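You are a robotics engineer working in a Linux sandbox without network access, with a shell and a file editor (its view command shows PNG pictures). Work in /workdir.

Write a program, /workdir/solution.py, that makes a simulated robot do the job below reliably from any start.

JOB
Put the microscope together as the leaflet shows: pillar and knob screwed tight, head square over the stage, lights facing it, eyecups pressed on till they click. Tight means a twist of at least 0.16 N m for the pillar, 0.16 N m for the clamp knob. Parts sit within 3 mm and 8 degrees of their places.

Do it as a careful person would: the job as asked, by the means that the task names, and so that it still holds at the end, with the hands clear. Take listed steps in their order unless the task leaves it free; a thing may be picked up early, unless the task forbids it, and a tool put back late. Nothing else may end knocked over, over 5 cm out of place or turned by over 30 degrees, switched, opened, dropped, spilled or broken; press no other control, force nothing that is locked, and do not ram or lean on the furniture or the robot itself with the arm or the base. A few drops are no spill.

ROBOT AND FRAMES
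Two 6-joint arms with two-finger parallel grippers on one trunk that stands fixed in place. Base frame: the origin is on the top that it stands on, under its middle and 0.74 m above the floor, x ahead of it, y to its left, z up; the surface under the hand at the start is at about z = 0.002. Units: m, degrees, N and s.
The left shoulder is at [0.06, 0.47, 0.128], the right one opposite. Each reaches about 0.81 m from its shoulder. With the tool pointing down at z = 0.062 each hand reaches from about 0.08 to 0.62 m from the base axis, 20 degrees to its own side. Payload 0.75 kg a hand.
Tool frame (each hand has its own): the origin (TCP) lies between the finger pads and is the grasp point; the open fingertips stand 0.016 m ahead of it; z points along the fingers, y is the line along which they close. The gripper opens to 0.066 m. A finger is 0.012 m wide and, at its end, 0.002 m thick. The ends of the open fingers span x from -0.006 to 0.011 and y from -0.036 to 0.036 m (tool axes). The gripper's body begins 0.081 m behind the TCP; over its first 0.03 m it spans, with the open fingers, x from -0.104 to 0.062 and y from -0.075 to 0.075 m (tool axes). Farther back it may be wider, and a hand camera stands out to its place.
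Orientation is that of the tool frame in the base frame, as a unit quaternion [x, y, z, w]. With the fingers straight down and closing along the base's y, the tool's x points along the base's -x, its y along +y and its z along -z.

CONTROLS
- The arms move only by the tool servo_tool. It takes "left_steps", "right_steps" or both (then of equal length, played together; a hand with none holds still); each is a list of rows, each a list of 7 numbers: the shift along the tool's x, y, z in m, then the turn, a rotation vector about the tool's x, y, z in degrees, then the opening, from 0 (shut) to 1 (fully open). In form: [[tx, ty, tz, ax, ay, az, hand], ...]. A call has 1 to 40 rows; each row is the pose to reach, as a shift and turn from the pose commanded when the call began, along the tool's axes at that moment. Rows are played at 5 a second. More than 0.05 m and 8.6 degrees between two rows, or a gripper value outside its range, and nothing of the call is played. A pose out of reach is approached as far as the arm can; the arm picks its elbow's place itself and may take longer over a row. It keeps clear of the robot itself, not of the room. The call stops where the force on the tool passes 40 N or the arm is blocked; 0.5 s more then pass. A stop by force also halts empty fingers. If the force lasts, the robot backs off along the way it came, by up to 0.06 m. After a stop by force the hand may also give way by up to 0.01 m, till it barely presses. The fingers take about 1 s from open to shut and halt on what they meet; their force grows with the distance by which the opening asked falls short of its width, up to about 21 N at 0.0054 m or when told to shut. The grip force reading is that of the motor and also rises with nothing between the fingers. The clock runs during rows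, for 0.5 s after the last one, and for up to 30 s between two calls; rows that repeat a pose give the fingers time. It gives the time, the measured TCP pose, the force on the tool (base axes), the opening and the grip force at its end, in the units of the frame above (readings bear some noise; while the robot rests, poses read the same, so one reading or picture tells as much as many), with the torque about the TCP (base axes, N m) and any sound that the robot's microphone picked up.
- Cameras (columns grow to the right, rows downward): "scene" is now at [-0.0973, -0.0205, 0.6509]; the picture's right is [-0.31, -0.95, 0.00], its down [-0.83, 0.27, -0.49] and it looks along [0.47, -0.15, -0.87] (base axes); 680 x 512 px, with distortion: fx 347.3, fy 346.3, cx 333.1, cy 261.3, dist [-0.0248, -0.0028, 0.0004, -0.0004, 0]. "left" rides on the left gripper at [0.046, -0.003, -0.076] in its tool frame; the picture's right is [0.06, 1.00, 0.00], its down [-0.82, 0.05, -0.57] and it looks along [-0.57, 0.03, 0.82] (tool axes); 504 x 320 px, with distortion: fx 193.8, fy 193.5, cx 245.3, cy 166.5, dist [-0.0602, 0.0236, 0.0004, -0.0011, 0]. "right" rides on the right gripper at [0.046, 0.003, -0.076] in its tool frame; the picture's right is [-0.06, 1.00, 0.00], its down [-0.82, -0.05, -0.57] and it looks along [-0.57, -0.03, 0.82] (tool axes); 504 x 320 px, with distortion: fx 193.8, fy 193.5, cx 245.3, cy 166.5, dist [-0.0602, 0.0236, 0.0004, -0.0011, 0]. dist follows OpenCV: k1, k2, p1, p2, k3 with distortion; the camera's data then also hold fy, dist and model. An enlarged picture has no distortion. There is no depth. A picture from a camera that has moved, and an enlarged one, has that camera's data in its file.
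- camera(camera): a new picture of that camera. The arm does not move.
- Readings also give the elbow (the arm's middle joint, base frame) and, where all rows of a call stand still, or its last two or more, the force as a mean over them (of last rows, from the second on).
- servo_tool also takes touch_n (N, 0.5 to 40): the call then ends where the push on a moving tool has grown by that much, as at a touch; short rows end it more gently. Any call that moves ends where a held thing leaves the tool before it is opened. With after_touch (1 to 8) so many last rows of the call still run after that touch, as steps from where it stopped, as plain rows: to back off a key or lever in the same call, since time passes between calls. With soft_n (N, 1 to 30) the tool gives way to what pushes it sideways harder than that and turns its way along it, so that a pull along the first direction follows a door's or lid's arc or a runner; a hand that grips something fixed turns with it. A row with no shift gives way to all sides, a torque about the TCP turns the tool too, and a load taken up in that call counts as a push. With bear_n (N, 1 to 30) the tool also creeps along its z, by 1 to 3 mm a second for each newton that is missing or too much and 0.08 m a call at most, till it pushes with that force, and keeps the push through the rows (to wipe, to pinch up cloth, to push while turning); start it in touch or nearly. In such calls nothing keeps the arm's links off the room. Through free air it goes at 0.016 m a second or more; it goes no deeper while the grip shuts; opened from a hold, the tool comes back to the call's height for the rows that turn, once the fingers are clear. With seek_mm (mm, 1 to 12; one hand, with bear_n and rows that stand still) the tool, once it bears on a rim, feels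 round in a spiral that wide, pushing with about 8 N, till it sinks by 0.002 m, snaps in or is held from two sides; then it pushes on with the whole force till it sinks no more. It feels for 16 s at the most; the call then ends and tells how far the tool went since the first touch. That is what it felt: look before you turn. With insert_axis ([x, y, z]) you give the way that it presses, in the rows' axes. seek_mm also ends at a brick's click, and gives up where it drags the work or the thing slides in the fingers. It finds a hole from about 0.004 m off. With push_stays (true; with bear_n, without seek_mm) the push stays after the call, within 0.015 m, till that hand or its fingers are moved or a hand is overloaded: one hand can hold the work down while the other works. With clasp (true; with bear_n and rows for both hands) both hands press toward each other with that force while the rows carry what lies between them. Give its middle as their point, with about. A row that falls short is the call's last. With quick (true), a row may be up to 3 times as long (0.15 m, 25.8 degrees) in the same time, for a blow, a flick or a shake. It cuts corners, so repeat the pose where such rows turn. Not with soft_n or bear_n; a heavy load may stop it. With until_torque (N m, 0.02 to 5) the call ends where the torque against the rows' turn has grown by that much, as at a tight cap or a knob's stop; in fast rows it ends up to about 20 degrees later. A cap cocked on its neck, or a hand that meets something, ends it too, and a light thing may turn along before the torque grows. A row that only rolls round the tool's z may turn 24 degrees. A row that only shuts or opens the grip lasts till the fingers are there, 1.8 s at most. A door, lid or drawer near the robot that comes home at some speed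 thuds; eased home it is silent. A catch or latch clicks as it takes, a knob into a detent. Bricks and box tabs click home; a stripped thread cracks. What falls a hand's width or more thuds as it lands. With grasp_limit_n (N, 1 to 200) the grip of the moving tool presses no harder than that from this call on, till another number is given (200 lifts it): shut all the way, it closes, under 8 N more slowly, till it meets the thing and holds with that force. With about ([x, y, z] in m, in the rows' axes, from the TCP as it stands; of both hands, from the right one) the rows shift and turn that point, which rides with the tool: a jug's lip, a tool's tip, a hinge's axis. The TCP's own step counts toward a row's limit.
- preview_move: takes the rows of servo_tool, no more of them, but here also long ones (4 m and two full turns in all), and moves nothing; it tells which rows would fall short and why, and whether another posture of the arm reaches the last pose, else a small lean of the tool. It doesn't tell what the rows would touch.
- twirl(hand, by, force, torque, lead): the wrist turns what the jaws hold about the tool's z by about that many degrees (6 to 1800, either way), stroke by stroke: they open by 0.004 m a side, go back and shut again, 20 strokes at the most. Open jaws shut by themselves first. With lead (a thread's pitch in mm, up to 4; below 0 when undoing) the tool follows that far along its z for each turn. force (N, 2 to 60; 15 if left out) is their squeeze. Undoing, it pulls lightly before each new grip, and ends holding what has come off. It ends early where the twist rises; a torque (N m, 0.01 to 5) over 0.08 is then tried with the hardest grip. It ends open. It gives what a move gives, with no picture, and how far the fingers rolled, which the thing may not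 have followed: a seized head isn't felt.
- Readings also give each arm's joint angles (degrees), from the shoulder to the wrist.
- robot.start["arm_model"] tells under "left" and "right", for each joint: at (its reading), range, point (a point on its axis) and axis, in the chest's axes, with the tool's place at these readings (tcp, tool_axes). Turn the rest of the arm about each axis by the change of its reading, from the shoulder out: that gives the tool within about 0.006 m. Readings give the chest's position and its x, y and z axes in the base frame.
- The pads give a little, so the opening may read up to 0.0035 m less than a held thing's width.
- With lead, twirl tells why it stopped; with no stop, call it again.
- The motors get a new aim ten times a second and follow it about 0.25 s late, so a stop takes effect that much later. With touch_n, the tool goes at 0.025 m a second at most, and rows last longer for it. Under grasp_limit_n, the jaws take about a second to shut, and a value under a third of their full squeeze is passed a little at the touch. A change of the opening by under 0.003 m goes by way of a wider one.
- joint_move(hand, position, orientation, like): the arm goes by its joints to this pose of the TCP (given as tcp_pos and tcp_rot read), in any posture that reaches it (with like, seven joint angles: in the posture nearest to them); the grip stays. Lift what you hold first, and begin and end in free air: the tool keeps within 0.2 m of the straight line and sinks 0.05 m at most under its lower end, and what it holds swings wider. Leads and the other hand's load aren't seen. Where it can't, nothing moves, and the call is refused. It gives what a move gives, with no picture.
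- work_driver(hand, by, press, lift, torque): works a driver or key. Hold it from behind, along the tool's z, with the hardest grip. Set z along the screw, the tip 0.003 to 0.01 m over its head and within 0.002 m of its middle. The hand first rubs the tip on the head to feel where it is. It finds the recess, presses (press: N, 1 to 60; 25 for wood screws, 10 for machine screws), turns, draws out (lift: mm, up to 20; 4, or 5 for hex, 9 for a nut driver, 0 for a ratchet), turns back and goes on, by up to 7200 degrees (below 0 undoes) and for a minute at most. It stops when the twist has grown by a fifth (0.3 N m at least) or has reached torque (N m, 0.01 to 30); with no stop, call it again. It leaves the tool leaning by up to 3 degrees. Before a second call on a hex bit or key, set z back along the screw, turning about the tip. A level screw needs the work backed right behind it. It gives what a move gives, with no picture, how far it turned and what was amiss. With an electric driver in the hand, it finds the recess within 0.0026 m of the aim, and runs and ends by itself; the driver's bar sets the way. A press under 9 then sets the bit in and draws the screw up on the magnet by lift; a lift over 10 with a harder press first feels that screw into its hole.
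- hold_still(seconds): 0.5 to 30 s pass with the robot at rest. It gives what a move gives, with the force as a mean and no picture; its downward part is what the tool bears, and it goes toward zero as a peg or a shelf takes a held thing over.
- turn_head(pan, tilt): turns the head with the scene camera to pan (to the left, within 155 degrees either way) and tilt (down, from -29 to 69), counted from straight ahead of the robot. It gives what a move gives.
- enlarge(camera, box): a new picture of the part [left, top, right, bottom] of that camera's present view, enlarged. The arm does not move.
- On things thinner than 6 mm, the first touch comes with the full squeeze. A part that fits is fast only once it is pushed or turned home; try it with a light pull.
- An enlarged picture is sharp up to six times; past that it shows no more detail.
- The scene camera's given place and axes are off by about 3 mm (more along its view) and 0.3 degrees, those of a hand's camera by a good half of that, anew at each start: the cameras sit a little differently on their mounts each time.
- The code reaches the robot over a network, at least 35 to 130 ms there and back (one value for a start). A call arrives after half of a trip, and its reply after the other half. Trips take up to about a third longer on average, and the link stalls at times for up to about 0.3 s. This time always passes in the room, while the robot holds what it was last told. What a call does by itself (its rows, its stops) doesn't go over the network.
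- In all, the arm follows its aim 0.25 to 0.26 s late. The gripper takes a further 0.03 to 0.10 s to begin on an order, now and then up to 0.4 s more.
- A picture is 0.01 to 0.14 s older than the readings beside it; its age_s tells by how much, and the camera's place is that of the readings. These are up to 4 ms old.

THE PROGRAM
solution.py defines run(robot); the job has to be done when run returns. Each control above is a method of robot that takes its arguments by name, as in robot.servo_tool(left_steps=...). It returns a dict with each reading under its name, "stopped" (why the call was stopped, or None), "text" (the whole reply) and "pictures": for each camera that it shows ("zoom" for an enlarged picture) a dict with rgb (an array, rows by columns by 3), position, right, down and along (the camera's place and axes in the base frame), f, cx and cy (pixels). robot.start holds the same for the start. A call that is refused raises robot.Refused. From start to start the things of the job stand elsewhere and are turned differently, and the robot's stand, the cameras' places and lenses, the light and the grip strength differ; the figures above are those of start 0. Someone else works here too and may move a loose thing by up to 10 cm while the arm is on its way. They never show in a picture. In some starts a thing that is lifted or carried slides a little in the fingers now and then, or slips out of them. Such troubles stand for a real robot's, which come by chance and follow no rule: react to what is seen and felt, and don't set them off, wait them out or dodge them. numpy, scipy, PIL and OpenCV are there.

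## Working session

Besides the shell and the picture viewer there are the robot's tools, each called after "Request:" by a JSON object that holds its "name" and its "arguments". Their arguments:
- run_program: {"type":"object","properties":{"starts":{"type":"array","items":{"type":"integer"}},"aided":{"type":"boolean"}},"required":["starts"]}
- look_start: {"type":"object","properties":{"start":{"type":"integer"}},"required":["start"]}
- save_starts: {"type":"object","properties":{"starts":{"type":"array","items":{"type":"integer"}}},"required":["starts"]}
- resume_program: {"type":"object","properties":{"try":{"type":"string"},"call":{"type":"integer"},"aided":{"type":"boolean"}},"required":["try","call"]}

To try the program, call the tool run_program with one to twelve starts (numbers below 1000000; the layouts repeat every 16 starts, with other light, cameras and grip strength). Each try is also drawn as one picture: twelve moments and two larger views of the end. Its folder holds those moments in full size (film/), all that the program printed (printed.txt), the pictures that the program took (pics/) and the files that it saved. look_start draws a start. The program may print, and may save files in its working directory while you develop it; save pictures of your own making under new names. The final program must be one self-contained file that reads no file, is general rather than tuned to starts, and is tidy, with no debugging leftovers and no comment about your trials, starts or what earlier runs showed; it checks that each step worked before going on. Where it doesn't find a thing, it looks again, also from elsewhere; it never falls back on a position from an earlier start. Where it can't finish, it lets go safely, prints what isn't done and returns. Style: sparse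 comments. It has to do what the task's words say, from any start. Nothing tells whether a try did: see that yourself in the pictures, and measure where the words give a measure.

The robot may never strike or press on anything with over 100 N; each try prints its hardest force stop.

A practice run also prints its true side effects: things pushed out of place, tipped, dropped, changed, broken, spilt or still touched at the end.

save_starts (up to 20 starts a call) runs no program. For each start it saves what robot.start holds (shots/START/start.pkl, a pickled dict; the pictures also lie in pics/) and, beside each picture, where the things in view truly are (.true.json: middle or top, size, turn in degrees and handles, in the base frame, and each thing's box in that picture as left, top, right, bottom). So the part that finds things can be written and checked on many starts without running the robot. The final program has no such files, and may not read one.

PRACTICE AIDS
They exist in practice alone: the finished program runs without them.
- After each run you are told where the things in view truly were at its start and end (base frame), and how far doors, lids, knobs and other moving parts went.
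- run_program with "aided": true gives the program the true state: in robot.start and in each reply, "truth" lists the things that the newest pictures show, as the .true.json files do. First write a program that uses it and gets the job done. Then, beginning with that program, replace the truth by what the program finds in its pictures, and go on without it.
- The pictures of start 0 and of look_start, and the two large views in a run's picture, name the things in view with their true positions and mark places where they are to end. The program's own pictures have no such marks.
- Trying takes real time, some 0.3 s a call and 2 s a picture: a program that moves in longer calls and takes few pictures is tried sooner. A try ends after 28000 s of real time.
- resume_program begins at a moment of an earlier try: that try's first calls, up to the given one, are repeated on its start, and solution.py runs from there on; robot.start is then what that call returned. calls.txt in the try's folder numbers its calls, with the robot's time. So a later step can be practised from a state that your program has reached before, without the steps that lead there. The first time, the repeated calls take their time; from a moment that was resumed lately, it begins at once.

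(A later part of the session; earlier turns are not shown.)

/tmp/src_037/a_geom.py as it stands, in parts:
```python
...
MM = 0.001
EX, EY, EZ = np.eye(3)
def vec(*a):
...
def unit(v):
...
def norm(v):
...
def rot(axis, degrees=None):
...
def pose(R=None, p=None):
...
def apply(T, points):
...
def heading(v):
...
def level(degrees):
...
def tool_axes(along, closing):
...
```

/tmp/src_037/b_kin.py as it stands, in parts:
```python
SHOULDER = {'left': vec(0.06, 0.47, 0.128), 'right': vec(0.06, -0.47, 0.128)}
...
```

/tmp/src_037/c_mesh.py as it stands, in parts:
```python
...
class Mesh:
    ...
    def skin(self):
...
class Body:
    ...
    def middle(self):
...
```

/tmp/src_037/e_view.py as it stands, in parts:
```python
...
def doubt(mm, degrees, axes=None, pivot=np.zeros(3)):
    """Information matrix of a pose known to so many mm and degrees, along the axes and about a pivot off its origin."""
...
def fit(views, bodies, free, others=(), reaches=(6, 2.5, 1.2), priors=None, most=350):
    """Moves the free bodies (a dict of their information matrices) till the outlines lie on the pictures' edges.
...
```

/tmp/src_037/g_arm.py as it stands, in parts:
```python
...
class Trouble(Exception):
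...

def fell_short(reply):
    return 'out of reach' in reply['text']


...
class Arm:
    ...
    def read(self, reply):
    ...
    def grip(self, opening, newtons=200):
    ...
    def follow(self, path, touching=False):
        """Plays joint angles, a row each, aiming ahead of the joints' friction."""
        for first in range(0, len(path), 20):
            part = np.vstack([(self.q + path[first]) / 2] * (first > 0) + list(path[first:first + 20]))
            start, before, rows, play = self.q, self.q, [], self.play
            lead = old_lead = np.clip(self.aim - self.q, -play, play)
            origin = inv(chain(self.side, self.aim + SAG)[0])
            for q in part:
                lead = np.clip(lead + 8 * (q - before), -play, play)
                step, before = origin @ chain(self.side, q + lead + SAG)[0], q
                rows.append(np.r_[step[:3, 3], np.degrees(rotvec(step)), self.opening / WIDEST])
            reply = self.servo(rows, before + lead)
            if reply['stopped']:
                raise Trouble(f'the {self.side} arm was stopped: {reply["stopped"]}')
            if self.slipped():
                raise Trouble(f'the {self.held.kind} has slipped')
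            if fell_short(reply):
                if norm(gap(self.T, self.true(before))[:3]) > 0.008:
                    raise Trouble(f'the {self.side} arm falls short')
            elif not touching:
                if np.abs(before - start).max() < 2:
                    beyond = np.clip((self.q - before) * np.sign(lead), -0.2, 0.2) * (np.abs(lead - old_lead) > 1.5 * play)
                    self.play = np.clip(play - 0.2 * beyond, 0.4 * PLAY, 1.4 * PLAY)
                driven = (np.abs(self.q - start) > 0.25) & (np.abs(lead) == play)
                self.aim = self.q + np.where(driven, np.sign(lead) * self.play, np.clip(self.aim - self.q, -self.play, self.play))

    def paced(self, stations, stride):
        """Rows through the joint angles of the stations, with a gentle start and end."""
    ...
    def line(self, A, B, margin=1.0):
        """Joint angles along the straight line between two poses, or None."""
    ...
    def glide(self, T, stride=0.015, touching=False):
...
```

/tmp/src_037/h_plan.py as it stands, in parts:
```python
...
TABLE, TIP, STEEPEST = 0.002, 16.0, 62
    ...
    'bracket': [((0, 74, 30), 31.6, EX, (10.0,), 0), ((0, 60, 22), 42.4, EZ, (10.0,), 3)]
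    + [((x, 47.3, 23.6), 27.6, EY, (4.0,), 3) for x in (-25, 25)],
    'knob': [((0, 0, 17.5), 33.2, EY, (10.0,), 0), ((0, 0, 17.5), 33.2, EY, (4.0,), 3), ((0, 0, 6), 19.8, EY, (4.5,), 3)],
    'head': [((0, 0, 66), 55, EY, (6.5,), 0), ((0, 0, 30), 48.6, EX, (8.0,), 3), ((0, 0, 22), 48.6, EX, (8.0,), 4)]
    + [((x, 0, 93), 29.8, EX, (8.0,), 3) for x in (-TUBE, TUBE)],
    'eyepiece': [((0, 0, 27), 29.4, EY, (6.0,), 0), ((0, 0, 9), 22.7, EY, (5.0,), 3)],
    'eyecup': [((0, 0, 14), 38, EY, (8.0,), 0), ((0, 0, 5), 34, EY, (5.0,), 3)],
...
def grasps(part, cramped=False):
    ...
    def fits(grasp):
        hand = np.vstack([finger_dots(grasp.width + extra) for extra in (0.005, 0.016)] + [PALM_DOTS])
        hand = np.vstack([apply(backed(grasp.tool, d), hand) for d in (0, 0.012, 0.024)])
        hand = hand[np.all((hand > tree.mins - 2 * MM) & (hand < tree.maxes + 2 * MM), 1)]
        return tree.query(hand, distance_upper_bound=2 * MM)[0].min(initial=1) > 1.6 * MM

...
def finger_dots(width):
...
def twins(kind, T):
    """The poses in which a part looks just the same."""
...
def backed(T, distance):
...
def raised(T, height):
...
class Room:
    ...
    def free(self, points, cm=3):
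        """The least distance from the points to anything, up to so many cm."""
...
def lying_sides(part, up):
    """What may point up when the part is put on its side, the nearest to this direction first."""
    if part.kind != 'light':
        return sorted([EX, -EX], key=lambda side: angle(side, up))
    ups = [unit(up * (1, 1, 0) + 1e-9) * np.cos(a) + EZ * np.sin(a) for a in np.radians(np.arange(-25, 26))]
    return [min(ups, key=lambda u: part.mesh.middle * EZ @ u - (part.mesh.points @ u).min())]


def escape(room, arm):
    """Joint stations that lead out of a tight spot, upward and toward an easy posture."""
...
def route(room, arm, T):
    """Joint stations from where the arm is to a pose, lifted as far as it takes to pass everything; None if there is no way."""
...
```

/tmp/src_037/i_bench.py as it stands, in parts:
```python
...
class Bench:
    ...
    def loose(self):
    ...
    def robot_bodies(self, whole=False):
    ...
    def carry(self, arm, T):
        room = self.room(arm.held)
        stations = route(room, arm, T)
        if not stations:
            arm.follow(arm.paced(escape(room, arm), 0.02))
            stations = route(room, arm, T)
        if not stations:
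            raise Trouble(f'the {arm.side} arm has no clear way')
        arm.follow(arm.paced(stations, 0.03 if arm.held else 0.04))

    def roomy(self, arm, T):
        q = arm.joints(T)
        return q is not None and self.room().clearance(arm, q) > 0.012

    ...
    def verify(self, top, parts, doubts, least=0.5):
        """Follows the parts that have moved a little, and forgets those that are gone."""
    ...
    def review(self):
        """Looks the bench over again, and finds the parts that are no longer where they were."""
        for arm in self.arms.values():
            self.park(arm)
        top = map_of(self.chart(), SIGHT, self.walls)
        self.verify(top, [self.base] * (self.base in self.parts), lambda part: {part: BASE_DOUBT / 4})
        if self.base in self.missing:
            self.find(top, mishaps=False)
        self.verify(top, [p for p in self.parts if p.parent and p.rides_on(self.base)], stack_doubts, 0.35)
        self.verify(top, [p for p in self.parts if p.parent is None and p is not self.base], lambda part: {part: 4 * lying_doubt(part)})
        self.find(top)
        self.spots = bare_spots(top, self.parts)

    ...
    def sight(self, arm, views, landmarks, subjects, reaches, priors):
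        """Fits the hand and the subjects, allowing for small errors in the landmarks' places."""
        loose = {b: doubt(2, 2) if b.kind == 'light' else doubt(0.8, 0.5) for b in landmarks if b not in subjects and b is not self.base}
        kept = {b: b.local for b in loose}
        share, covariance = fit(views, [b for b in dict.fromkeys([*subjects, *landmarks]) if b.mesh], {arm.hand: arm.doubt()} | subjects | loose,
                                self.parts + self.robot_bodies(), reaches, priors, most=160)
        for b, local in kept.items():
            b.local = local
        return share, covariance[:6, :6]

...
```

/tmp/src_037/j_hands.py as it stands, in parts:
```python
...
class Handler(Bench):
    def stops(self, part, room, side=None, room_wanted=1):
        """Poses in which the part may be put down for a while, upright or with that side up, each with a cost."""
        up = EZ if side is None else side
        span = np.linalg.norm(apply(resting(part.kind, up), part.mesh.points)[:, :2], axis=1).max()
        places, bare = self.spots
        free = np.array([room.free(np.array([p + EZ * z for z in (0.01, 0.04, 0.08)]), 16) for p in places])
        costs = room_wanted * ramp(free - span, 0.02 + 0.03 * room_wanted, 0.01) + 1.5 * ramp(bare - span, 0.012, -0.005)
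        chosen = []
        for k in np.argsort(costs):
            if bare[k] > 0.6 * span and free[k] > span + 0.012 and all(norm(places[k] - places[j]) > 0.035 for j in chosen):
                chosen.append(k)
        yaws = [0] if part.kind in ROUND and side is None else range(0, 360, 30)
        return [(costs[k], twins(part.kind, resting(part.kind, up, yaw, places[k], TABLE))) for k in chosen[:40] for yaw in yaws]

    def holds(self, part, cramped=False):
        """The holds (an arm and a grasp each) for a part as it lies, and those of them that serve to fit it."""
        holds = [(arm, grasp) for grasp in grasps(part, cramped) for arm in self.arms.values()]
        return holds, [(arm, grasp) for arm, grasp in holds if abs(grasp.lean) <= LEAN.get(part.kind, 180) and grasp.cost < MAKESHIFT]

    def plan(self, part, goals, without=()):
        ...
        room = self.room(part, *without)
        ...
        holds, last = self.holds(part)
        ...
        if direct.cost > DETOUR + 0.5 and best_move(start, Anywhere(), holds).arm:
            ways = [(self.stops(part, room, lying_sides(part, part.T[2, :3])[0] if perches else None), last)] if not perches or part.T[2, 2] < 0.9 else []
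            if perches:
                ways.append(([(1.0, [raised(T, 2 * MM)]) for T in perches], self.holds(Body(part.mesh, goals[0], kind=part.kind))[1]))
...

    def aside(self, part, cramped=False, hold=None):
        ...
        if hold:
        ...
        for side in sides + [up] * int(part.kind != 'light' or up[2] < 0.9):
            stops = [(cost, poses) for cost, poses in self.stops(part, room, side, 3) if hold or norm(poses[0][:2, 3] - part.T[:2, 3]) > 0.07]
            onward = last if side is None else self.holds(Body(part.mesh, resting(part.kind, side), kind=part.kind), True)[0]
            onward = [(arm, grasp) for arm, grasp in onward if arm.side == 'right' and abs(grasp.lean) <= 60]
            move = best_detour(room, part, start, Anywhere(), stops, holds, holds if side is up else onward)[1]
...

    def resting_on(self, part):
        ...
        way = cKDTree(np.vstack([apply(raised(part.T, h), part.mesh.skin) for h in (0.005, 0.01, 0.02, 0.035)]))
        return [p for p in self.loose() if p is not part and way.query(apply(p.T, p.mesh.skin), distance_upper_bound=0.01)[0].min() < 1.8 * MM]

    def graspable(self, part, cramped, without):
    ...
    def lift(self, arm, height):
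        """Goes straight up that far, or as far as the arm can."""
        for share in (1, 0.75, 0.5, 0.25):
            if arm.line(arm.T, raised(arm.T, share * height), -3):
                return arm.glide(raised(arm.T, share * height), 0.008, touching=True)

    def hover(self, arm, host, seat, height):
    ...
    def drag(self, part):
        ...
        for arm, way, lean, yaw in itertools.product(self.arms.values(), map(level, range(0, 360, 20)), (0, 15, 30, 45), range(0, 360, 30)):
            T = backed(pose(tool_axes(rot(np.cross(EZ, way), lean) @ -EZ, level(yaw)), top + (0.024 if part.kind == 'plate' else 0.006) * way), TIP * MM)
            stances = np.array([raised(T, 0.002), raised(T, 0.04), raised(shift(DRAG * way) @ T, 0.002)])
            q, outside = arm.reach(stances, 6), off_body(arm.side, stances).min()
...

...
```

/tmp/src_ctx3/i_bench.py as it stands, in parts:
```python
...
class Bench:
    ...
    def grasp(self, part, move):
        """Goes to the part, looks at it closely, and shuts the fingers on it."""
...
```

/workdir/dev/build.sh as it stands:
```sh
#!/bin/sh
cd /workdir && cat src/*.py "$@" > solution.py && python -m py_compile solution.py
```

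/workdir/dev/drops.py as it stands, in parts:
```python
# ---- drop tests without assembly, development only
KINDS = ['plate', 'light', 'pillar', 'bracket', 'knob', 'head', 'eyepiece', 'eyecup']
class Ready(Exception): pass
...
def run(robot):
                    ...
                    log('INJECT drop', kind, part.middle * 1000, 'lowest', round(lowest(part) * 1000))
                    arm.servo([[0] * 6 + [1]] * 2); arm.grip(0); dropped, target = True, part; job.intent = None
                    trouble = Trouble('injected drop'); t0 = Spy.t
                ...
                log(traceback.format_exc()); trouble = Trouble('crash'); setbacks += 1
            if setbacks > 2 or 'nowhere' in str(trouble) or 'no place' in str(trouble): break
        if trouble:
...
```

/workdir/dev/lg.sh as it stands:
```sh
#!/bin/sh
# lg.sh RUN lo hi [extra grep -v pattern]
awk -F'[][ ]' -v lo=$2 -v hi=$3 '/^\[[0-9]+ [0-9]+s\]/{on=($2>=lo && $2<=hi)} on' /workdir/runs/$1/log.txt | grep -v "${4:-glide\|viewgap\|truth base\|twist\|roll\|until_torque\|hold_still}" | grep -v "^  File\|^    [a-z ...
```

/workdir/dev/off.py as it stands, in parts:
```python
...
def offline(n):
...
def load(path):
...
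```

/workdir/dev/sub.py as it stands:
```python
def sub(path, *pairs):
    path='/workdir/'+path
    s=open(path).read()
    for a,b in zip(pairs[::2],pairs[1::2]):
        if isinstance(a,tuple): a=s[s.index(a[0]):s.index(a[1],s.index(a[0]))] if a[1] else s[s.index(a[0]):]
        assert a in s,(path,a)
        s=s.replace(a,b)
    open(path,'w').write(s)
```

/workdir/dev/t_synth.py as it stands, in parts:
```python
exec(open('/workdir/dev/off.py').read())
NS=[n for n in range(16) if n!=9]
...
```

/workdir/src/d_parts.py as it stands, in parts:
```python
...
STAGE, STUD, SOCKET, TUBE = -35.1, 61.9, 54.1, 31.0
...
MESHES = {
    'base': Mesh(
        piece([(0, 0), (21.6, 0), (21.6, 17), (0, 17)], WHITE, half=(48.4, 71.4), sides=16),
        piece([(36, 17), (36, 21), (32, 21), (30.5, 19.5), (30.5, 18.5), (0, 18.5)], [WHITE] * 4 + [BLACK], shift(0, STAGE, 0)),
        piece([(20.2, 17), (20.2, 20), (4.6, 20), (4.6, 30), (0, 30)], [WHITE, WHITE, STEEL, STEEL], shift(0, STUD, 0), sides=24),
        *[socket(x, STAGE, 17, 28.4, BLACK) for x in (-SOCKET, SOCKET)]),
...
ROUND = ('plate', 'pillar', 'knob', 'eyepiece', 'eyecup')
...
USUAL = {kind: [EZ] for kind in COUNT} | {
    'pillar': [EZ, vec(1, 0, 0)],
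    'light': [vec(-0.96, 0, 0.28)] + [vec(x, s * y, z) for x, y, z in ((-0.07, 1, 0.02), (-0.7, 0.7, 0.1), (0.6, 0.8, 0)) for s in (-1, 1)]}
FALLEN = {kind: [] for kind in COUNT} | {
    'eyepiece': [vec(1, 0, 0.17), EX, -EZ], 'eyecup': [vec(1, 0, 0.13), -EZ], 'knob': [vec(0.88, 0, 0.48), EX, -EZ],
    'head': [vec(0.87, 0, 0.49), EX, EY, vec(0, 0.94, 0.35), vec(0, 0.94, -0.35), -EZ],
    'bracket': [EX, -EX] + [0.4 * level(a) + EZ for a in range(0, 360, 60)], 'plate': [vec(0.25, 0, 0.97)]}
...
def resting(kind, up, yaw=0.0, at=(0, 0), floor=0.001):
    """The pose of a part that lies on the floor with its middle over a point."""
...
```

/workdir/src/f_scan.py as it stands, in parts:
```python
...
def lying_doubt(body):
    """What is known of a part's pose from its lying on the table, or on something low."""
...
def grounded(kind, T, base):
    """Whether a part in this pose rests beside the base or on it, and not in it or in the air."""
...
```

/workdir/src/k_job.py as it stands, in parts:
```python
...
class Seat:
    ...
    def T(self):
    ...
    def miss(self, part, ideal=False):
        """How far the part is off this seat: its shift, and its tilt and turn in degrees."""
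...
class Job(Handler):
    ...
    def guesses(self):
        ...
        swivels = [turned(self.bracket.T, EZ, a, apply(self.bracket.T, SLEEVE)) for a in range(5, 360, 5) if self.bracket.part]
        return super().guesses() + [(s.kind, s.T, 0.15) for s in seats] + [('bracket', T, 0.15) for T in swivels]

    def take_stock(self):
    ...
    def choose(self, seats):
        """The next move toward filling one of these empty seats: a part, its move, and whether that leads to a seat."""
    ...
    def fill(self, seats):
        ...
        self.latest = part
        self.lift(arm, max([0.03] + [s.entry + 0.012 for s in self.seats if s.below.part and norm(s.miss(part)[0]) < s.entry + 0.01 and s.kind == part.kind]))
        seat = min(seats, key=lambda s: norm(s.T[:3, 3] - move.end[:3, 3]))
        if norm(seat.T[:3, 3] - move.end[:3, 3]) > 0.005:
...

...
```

```bash
cd /workdir; cp -r src /tmp/src_042; python - <<'EOF'
exec(open('/workdir/dev/sub.py').read())
sub('src/h_plan.py',
"""    + [((x, 47.3, 23.6), 27.6, EY, (4.0,), 3) for x in (-25, 25)],
    'knob': [((0, 0, 17.5), 33.2, EY, (10.0,), 0), ((0, 0, 17.5), 33.2, EY, (4.0,), 3), ((0, 0, 6), 19.8, EY, (4.5,), 3)],
    'head': [((0, 0, 66), 55, EY, (6.5,), 0), ((0, 0, 30), 48.6, EX, (8.0,), 3), ((0, 0, 22), 48.6, EX, (8.0,), 4)]
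    + [((x, 0, 93), 29.8, EX, (8.0,), 3) for x in (-TUBE, TUBE)],
""","""    + [((x, 47.3, 23.6), 27.6, EY, (6.0,), 3) for x in (-26, 26)],
    'knob': [((0, 0, 17.5), 33.2, EY, (10.0,), 0), ((0, 0, 15), 33.2, EY, (4.0,), 3), ((0, 0, 5), 19.8, EY, (4.0,), 3)],
    'head': [((0, 0, 66), 55, EY, (6.5,), 0), ((0, 0, 30), 48.6, EX, (8.0,), 3), ((0, 0, 22), 48.6, EX, (8.0,), 4)],
""",
"[finger_dots(grasp.width + extra) for extra in (0.005, 0.016)]","[finger_dots(grasp.width + 0.005), finger_dots(grasp.opening)]",
"""    if part.kind != 'light':
        return sorted(""","""    if part.kind == 'head' and abs(up[1]) > 0.7:
        return [-EZ]
    if part.kind != 'light':
        return sorted(""",
'"""What may point up when the part is put on its side, the nearest to this direction first."""','"""What may point up while the part waits to be stood up, the nearest to this direction first."""')
sub('src/j_hands.py',"if arm.side == 'right' and abs(grasp.lean) <= 60]","if arm.side == 'right' and abs(grasp.lean) % 90 <= 60]")
EOF
dev/build.sh; cat > dev/t_sides.py <<'EOF'
exec(open('/workdir/dev/off.py').read())
from multiprocessing import Pool
def settle(p):
    up=p.T[2,:3]
    if p.kind in ROUND and abs(up[2])<0.5:
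        u=min([f for f in USUAL[p.kind]+FALLEN[p.kind] if abs(unit(f)[2])<0.6],key=lambda f:-f[2]); p.T=resting(p.kind,u,heading(p.T[:3,2])-180,p.middle,TABLE)
def one(a):
    n,kind,k=a; b=offline(n); chance=np.random.default_rng(n*100+k)
    p=next(p for p in b.parts if p.kind==kind); up=FALLEN[kind][k]
    for o in [o for o in b.parts if o.kind==kind and o is not p]: b.parts.remove(o)
    room=b.room(p)
    while True:
        p.T=resting(kind,up,chance.uniform(0,360),vec(chance.uniform(.15,.45),chance.uniform(-.42,.05),0),TABLE)
        if room.free(apply(p.T,p.mesh.skin))>0.01 and grounded(kind,p.T,b.base): break
    b.inspected.append(p); b.latest=p; seats=[s for s in b.seats if s.kind==kind]; out=[]; t=time.time()
    for _ in range(7):
        try: q,m,d=b.choose(seats)
        except Trouble as e: out.append('FAIL '+str(e)); break
        if d: out.append('OK'); break
        if not m.arm: out.append('DRAG'); break
        out.append(f"{'' if q is p else q.kind+':'}{m.grasp.point[2]:.0f}/{m.grasp.lean:.0f}->{np.round(m.end[2,:3],1).tolist()}".replace(' ','').replace('.0','')); q.T=m.end; b.latest=q
        if q.kind!='light': settle(q)
    return f"{n} {kind} {np.round(up,1).tolist()} {' '.join(out)} {time.time()-t:.0f}s"
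jobs=[(n,kind,k) for kind in sys.argv[2].split(',') for k in range(len(FALLEN[kind]) if kind!='bracket' else 3) for n in eval(sys.argv[1])]
with Pool(os.cpu_count()) as P:
    for r in P.imap(one,jobs): print(r,flush=True)
EOF
nproc; time python dev/t_sides.py "[2,3]" bracket,head,knob,eyepiece,eyecup
```

```text
2
2 bracket [1.0, 0.0, 0.0] eyepiece:27/-15->[-0,0,1] knob:18/15->[-0,-0,1] head:66/15->[-0,0,1] eyecup:14/0->[-0,0,1] eyecup:14/0->[-0,0,1] eyecup:14/0->[-0,0,1] eyecup:14/0->[-0,0,1] 17s
3 bracket [1.0, 0.0, 0.0] 24/-45->[-0,0,1] OK 1s
2 bracket [-1.0, -0.0, -0.0] 24/-45->[-0,0,1] OK 1s
3 bracket [-1.0, -0.0, -0.0] 24/-45->[-0,0,1] OK 1s
2 bracket [0.4, 0.0, 1.0] OK 0s
3 bracket [0.4, 0.0, 1.0] OK 0s
2 head [0.9, 0.0, 0.5] 66/-60->[-0,0,1] OK 0s
3 head [0.9, 0.0, 0.5] OK 0s
2 head [1.0, 0.0, 0.0] 66/90->[-1,-0,0] 66/52->[0,0,1] OK 2s
3 head [1.0, 0.0, 0.0] 66/-45->[0,0,1] OK 1s
2 head [0.0, 1.0, 0.0] 30/-120->[-0,-0,-1] 66/-150->[-1,0,0] 66/-45->[-0,0,1] OK 3s
3 head [0.0, 1.0, 0.0] 30/-120->[-0,-0,-1] 66/150->[1,0,0] 66/-45->[0,0,1] OK 8s
2 head [0.0, 0.9, 0.4] 30/120->[-0,-0,-1] 66/135->[-1,0,0] 66/-45->[-0,0,1] OK 3s
3 head [0.0, 0.9, 0.4] 22/-90->[0,0.9,0.3] 30/-120->[-0,-0,-1] 66/135->[-1,0,0] 66/-45->[0,0,1] OK 6s
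2 head [0.0, 0.9, -0.4] 30/120->[-0,-0,-1] 66/135->[-1,0,0] 66/-45->[-0,0,1] OK 3s
3 head [0.0, 0.9, -0.4] 30/150->[0,0,-1] 66/-135->[1,0,0] 66/-45->[-0,0,1] OK 5s
2 head [-0.0, -0.0, -1.0] 66/-150->[-1,-0,0] 66/-45->[-0,0,1] OK 2s
3 head [-0.0, -0.0, -1.0] 66/135->[-1,-0,0] pillar:83/15->[-0,0,1] 66/-45->[-0,0,1] OK 6s
2 knob [0.9, 0.0, 0.5] eyepiece:27/0->[-0,0,1] 18/-75->[-1,-0,0] 18/30->[-0,0,1] OK 4s
3 knob [0.9, 0.0, 0.5] head:66/8->[-0,0,1] 18/38->[-0,-0,1] OK 3s
2 knob [1.0, 0.0, 0.0] 18/90->[1,0,0] 18/38->[-0,-0,1] OK 2s
3 knob [1.0, 0.0, 0.0] head:66/8->[-0,0,1] 18/-52->[0,0,1] OK 6s
2 knob [-0.0, -0.0, -1.0] 5/-135->[-1,-0,0] 18/-22->[0,-0,1] OK 5s
3 knob [-0.0, -0.0, -1.0] 5/-135->[-1,-0,0] 18/-52->[0,0,1] OK 6s
2 eyepiece [1.0, 0.0, 0.2] 27/-90->[-1,-0,0] 27/45->[-0,0,1] OK 3s
3 eyepiece [1.0, 0.0, 0.2] 27/45->[-0,-0,1] OK 1s
2 eyepiece [1.0, 0.0, 0.0] 27/90->[1,0,0] 27/45->[-0,0,1] OK 3s
3 eyepiece [1.0, 0.0, 0.0] pillar:83/-15->[-0,0,1] 27/-105->[-1,-0,0] 27/-38->[0,0,1] OK 4s
2 eyepiece [-0.0, -0.0, -1.0] 9/135->[1,0,0] 27/-52->[0,-0,1] OK 6s
3 eyepiece [-0.0, -0.0, -1.0] 27/135->[1,0,0] OK 4s
2 eyecup [1.0, 0.0, 0.1] 14/-90->[-1,-0,0] 14/-45->[0,0,1] OK 2s
3 eyecup [1.0, 0.0, 0.1] 14/45->[-0,-0,1] OK 4s
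2 eyecup [-0.0, -0.0, -1.0] 5/-150->[-1,-0,0] 14/90->[1,0,0] 14/90->[1,0,0] 14/-45->[0,0,1] OK 15s
3 eyecup [-0.0, -0.0, -1.0] 5/135->[1,0,0] 14/-75->[-1,-0,0] 14/38->[-0,-0,1] OK 16s
real	1m13.321s
user	2m21.052s
sys	0m0.258s
```

```bash
cd /workdir; cat > /tmp/t4.py <<'EOF'
exec(open('/workdir/dev/off.py').read())
b=load('042_start130/recover_479*'); arm=b.arms['right']; p=arm.held; room=b.room(p)
for side in None, EX: print(len(b.stops(p,room,side,3)))
n,kind,k=2,'bracket',0
b=offline(n); chance=np.random.default_rng(n*100+k)
p=next(p for p in b.parts if p.kind==kind); up=FALLEN[kind][k]
room=b.room(p)
while True:
    p.T=resting(kind,up,chance.uniform(0,360),vec(chance.uniform(.15,.45),chance.uniform(-.42,.05),0),TABLE)
    if room.free(apply(p.T,p.mesh.skin))>0.01 and grounded(kind,p.T,b.base): break
print(p.middle, [len(b.stops(p,room,side,3)) for side in (None,EX)], b.graspable(p,True,[]))
for n in range(16):
    try: b=offline(n)
    except Exception as e: continue
    print(n,{p.kind:len(b.stops(p,b.room(p),EX,3))//12 for p in b.parts if p.kind in('bracket','head','pillar','light')})
EOF
python /tmp/t4.py
```

```text
0
0
[ 0.18 -0.3   0.03] [12, 0] <__main__.Arm object at 0x7fb8d3e43110>
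0 {'pillar': 2, 'bracket': 9, 'head': 13, 'light': 28}
1 {'pillar': 7, 'bracket': 10, 'head': 20, 'light': 34}
2 {'pillar': 0, 'head': 2, 'bracket': 0, 'light': 4}
3 {'head': 15, 'pillar': 6, 'light': 31, 'bracket': 6}
4 {'head': 13, 'bracket': 6, 'pillar': 3, 'light': 33}
5 {'pillar': 2, 'bracket': 3, 'head': 8, 'light': 34}
6 {'pillar': 1, 'head': 15, 'bracket': 5, 'light': 25}
7 {'pillar': 11, 'head': 18, 'bracket': 13, 'light': 30}
8 {'bracket': 9, 'pillar': 6, 'head': 12, 'light': 34}
10 {'head': 11, 'pillar': 7, 'light': 22, 'bracket': 4}
11 {'pillar': 10, 'bracket': 13, 'head': 17, 'light': 35}
12 {'pillar': 1, 'bracket': 1, 'head': 4, 'light': 11}
13 {'pillar': 4, 'head': 16, 'bracket': 5, 'light': 30}
14 {'pillar': 6, 'bracket': 7, 'head': 14, 'light': 29}
15 {'pillar': 5, 'head': 13, 'light': 32, 'bracket': 5}
```

```bash
cd /workdir; W=420 dev/lg.sh 042_start128 241 262 xxx | cut -c1-420 | head -12; head -20 src/a_geom.py
```

```text
[241 317s] pick light width 14.5 of 15.6 
[242 318s]     > servo_tool {} F [0.4, 0.1, -3.6] Tq [0.01, -0.04, -0.02] w 0.0144 | right hand out of reach, approached as far as the arm can: row 2 (row 2: the arm would meet the robot's body; short by 0.008 m and 0.0 degrees)
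[242 318s] RECOVER Trouble('the right arm falls short') follow:1003 < glide:1034 < glide:2444 < lift:1830 < fill:2239 < run:2498
[243 319s]     > hold_still {'seconds': 0.5} F [0.02, 0.09, -3.28] Tq [0.03, -0.08, -0.02] w 0.0146 | 
[245 321s]     > servo_tool {} F [-0.3, 0.1, -1.7] Tq [0.01, -0.03, -0.05] w 0.0146 | right hand out of reach, approached as far as the arm can: row 1 (row 1: the arm would meet the robot's body; short by 0.011 m and 1.0 degrees)
[245 321s] RECOVER Trouble('the right arm falls short') follow:1003 < glide:1034 < glide:2444 < lift:1830 < withdraw:2258 < recover:2275 < run:2491
[246 322s]     > hold_still {'seconds': 0.5} F [-0.27, 0.59, -1.64] Tq [0.0, -0.01, -0.04] w 0.0146 | 
[248 324s]     > servo_tool {} F [-0.2, 0.5, -2.0] Tq [0.02, -0.03, -0.03] w 0.0146 | right hand out of reach, approached as far as the arm can: row 1 (row 1: the arm would meet the robot's body; short by 0.011 m and 1.0 degrees)
[248 324s] recover failed Traceback (most recent call last):
         ~~~~~~~~~~~^^^^^^^^^
           ~~~~~~~~~^^^^^^^^^^^^^^^^^^^^^^^^^^^^^^^^^^^^^^^^^^^^^^^^^^^^^
                         ~~~~~~^^^^^^^^^^^^^^^^^^
import itertools
from copy import copy
from functools import cached_property

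import cv2
import numpy as np
from scipy.spatial import cKDTree
from scipy.spatial.transform import Rotation

MM = 0.001
EX, EY, EZ = np.eye(3)


def vec(*a):
    return np.array(a, float)


def unit(v):
    return v / (np.linalg.norm(v, axis=-1, keepdims=True) + 1e-12)
```

```bash
cd /workdir; python - <<'EOF'
exec(open('/workdir/dev/sub.py').read())
sub('src/a_geom.py',"import itertools\n","import itertools\nfrom contextlib import suppress\n")
sub('src/g_arm.py',"def fell_short(reply):","class Short(Trouble):\n    pass\n\n\ndef fell_short(reply):",
"raise Trouble(f'the {self.side} arm falls short')","raise Short(f'the {self.side} arm falls short')")
sub('src/i_bench.py',("        stations = route(room, arm, T)\n        if not stations:\n            arm.follow(arm.paced(escape","    def roomy"),
"""        for _ in range(2):
            stations = route(room, arm, T)
            if stations:
                with suppress(Short):
                    return arm.follow(arm.paced(stations, 0.03 if arm.held else 0.04))
            arm.follow(arm.paced(escape(room, arm), 0.02))
        raise Trouble(f'the {arm.side} arm has no clear way')

""")
sub('src/j_hands.py',"""        for share in (1, 0.75, 0.5, 0.25):
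            if arm.line(arm.T, raised(arm.T, share * height), -3):
                return arm.glide(raised(arm.T, share * height), 0.008, touching=True)
""","""        with suppress(Short):
            for share in (1, 0.75, 0.5, 0.25):
                if arm.line(arm.T, raised(arm.T, share * height), -3):
                    return arm.glide(raised(arm.T, share * height), 0.008, touching=True)
""",
("        chosen = []\n","    def holds(self"),
"""        chosen = []
        for radius in span, span / 2:
            for k in np.argsort(costs) if len(chosen) < 4 else ():
                if bare[k] > 0.6 * radius and free[k] > radius + 0.012 and all(norm(places[k] - places[j]) > 0.035 for j in chosen):
                    chosen.append(k)
        yaws = [0] if part.kind in ROUND and side is None else range(0, 360, 30)
        stops = [(costs[k], resting(part.kind, up, yaw, places[k], TABLE)) for k in chosen[:40] for yaw in yaws]
        return [(cost, twins(part.kind, T)) for cost, T in stops if room.free(apply(T, part.mesh.skin[::4]), 2) > 0.008]

""")
EOF
dev/build.sh; python /tmp/t4.py | head -7; python dev/t_sides.py "[2,12]" bracket; cat > /tmp/t5.py <<'EOF'
exec(open('/workdir/dev/off.py').read())
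for f in '042_start128/recover_937*','042_start128/recover_955*','042_start137/recover_998*','042_start137/recover_1032*':
    b=load(f); print([(p.middle.round(3).tolist(), round(norm((p.middle-SHOULDER['right'])[:2]),3)) for p in b.parts if p.kind=='eyecup'])
EOF
python /tmp/t5.py; grep -n "def detect" -B2 -A32 src/f_scan.py
```

```text
82
83
[ 0.18 -0.3   0.03] [93, 88] <__main__.Arm object at 0x7f3992e43110>
0 {'pillar': 16, 'bracket': 9, 'head': 13, 'light': 28}
1 {'pillar': 7, 'bracket': 10, 'head': 20, 'light': 34}
2 {'pillar': 2, 'head': 11, 'bracket': 7, 'light': 4}
3 {'head': 15, 'pillar': 6, 'light': 31, 'bracket': 6}
2 bracket [1.0, 0.0, 0.0] 24/90->[1,0,0] 24/-60->[-0,0,1] OK 2s
12 bracket [1.0, 0.0, 0.0] 24/-45->[-0,0,1] OK 1s
2 bracket [-1.0, -0.0, -0.0] 24/-45->[-0,0,1] OK 1s
12 bracket [-1.0, -0.0, -0.0] 24/90->[-1,0,0] 24/-45->[-0,0,1] OK 2s
2 bracket [0.4, 0.0, 1.0] OK 0s
12 bracket [0.4, 0.0, 1.0] 30/15->[-0,0,1] OK 0s
[([0.447, 0.036, 0.01], 0.637), ([0.097, -0.378, 0.019], 0.099)]
[([0.447, 0.036, 0.01], 0.637), ([0.111, -0.393, 0.019], 0.093)]
[([0.33, -0.303, 0.01], 0.317), ([0.133, -0.53, 0.02], 0.095)]
[([0.33, -0.303, 0.01], 0.317), ([0.125, -0.163, 0.016], 0.314)]
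140-
141-
142:def detect(top, wanted, known, offers, refuted):
143-    """Bodies for the wanted kinds, the plainest ones first; an offer is a kind, a pose, and how much it is favoured."""
144-    wanted, rivals, bodies = list(wanted), [], []
145-    for kind, T, favour in offers:
146-        body = Body(MESHES[kind], T, kind=kind)
147-        fit([top], [body], {body: lying_doubt(body)}, known, (4, 2.5, 1.5), most=150)
148-        body.favour, body.blame = favour, 0.2 * min(2, sum(b.kind == kind and apart(kind, b.T, body.T) < 0.012 for b in refuted))
149-        rivals.append(body)
150-    while rivals:
151-        others = known + bodies
152-        scores = {b: quality(top, b, others) - b.blame for b in rivals}
153-        best = max(rivals, key=lambda b: scores[b] * (1 + 2 * b.mesh.radius + b.favour))
154-        if scores[best] < 0.45:
155-            break
156-        if not any(overlap(top, best, b) for b in others if b.kind == best.kind or best.favour <= 0):
157-            bodies.append(best)
158-            wanted.remove(best.kind)
159-        rivals = [b for b in rivals if b.kind in wanted and b is not best and scores[b] > 0.3]
160-    return bodies
161-
162-
163-def grounded(kind, T, base):
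164-    """Whether a part in this pose rests beside the base or on it, and not in it or in the air."""
165-    x, y, z = np.abs(apply(inv(base.T) @ T, MESHES[kind].skin)).T
166-    over = (x < 0.058) & (y < 0.081)
167-    return z[over].min(initial=1) > 0.011 and (z.min() < 0.011 or over.mean() > 0.2)
168-
169-
170-def overlap(view, a, b):
171-    """Whether two bodies claim the same room or, if they are alike, the same piece of the view."""
172-    a, b = sorted((a, b), key=lambda body: body.mesh.radius)
173-    if norm(a.middle - b.middle) > a.mesh.radius + b.mesh.radius or {a.kind, b.kind} in [{'light', kind} for kind in FLAT]:
174-        return False
```

```bash
cd /workdir; python - <<'EOF'
exec(open('/workdir/dev/sub.py').read())
sub('src/f_scan.py','''    """Whether a part in this pose rests beside the base or on it, and not in it or in the air."""
''','''    """Whether a part in this pose rests beside the base or on it, and not in it, in an arm's foot or in the air."""
    if any(norm((apply(T, MESHES[kind].middle) - shoulder)[:2]) < 0.106 for shoulder in SHOULDER.values()):
        return False
''')
sub('src/k_job.py',"""        return super().guesses() + [(s.kind, s.T, 0.15) for s in seats] + [('bracket', T, 0.15) for T in swivels]
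""","""        seated = [(s.kind, raised(s.T, height), favour) for s in seats for height, favour in ((0, 0.15), (s.entry, 0.01))]
        return super().guesses() + seated + [('bracket', T, 0.15) for T in swivels]
""")
sub('dev/drops.py',"KINDS = ['plate', 'light', 'pillar', 'bracket', 'knob', 'head', 'eyepiece', 'eyecup']","KINDS = ['bracket', 'knob', 'head']",
"arm.grip(0); dropped","arm.grip(0); arm.pinch = move.grasp.width; dropped","if setbacks > 2 or","if setbacks > 3 or")
EOF
awk 'length>140 {print FILENAME": "FNR": "length}' src/*.py; dev/build.sh dev/hook.py dev/drops.py
```

```text
src/i_bench.py: 218: 141
src/i_bench.py: 282: 145
src/j_hands.py: 48: 154
src/j_hands.py: 67: 142
src/j_hands.py: 78: 143
src/j_hands.py: 197: 153
src/k_job.py: 308: 158
```

```bash
cd /workdir; python - <<'EOF'
exec(open('/workdir/dev/sub.py').read())
sub('src/i_bench.py',
"        self.verify(top, [p for p in self.parts if p.parent is None and p is not self.base], lambda part: {part: 4 * lying_doubt(part)})\n",
"        self.verify(top, [p for p in self.parts if p.parent is None and p is not self.base], lambda p: {p: 4 * lying_doubt(p)})\n",
"""        share, covariance = fit(views, [b for b in dict.fromkeys([*subjects, *landmarks]) if b.mesh], {arm.hand: arm.doubt()} | subjects | loose,
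                                self.parts + self.robot_bodies(), reaches, priors, most=160)
""","""        bodies, free = [b for b in dict.fromkeys([*subjects, *landmarks]) if b.mesh], {arm.hand: arm.doubt()} | subjects | loose
        share, covariance = fit(views, bodies, free, self.parts + self.robot_bodies(), reaches, priors, most=160)
""")
sub('src/j_hands.py',
"""            ways = [(self.stops(part, room, lying_sides(part, part.T[2, :3])[0] if perches else None), last)] if not perches or part.T[2, 2] < 0.9 else []
""","""            side = lying_sides(part, part.T[2, :3])[0] if perches else None
            ways = [(self.stops(part, room, side), last)] if not perches or part.T[2, 2] < 0.9 else []
""",
"""            stops = [(cost, poses) for cost, poses in self.stops(part, room, side, 3) if hold or norm(poses[0][:2, 3] - part.T[:2, 3]) > 0.07]
""","""            stops = [(cost, poses) for cost, poses in self.stops(part, room, side, 3) if hold or norm((poses[0] - part.T)[:2, 3]) > 0.07]
""",
"""        return [p for p in self.loose() if p is not part and way.query(apply(p.T, p.mesh.skin), distance_upper_bound=0.01)[0].min() < 1.8 * MM]
""","""        touched = lambda p: way.query(apply(p.T, p.mesh.skin), distance_upper_bound=0.01)[0].min() < 1.8 * MM
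        return [p for p in self.loose() if p is not part and touched(p)]
""",
"""            T = backed(pose(tool_axes(rot(np.cross(EZ, way), lean) @ -EZ, level(yaw)), top + (0.024 if part.kind == 'plate' else 0.006) * way), TIP * MM)
""","""            spot = top + (0.024 if part.kind == 'plate' else 0.006) * way
            T = backed(pose(tool_axes(rot(np.cross(EZ, way), lean) @ -EZ, level(yaw)), spot), TIP * MM)
""")
sub('src/k_job.py',
"""        self.lift(arm, max([0.03] + [s.entry + 0.012 for s in self.seats if s.below.part and norm(s.miss(part)[0]) < s.entry + 0.01 and s.kind == part.kind]))
""","""        entered = [s for s in self.seats if s.kind == part.kind and s.below.part and norm(s.miss(part)[0]) < s.entry + 0.01]
        self.lift(arm, max([0.03] + [s.entry + 0.012 for s in entered]))
""")
EOF
awk 'length>140 {print FILENAME": "FNR": "length}' src/*.py; dev/build.sh dev/hook.py dev/drops.py && echo ok
```

```text
src/i_bench.py: 218: 141
ok
```

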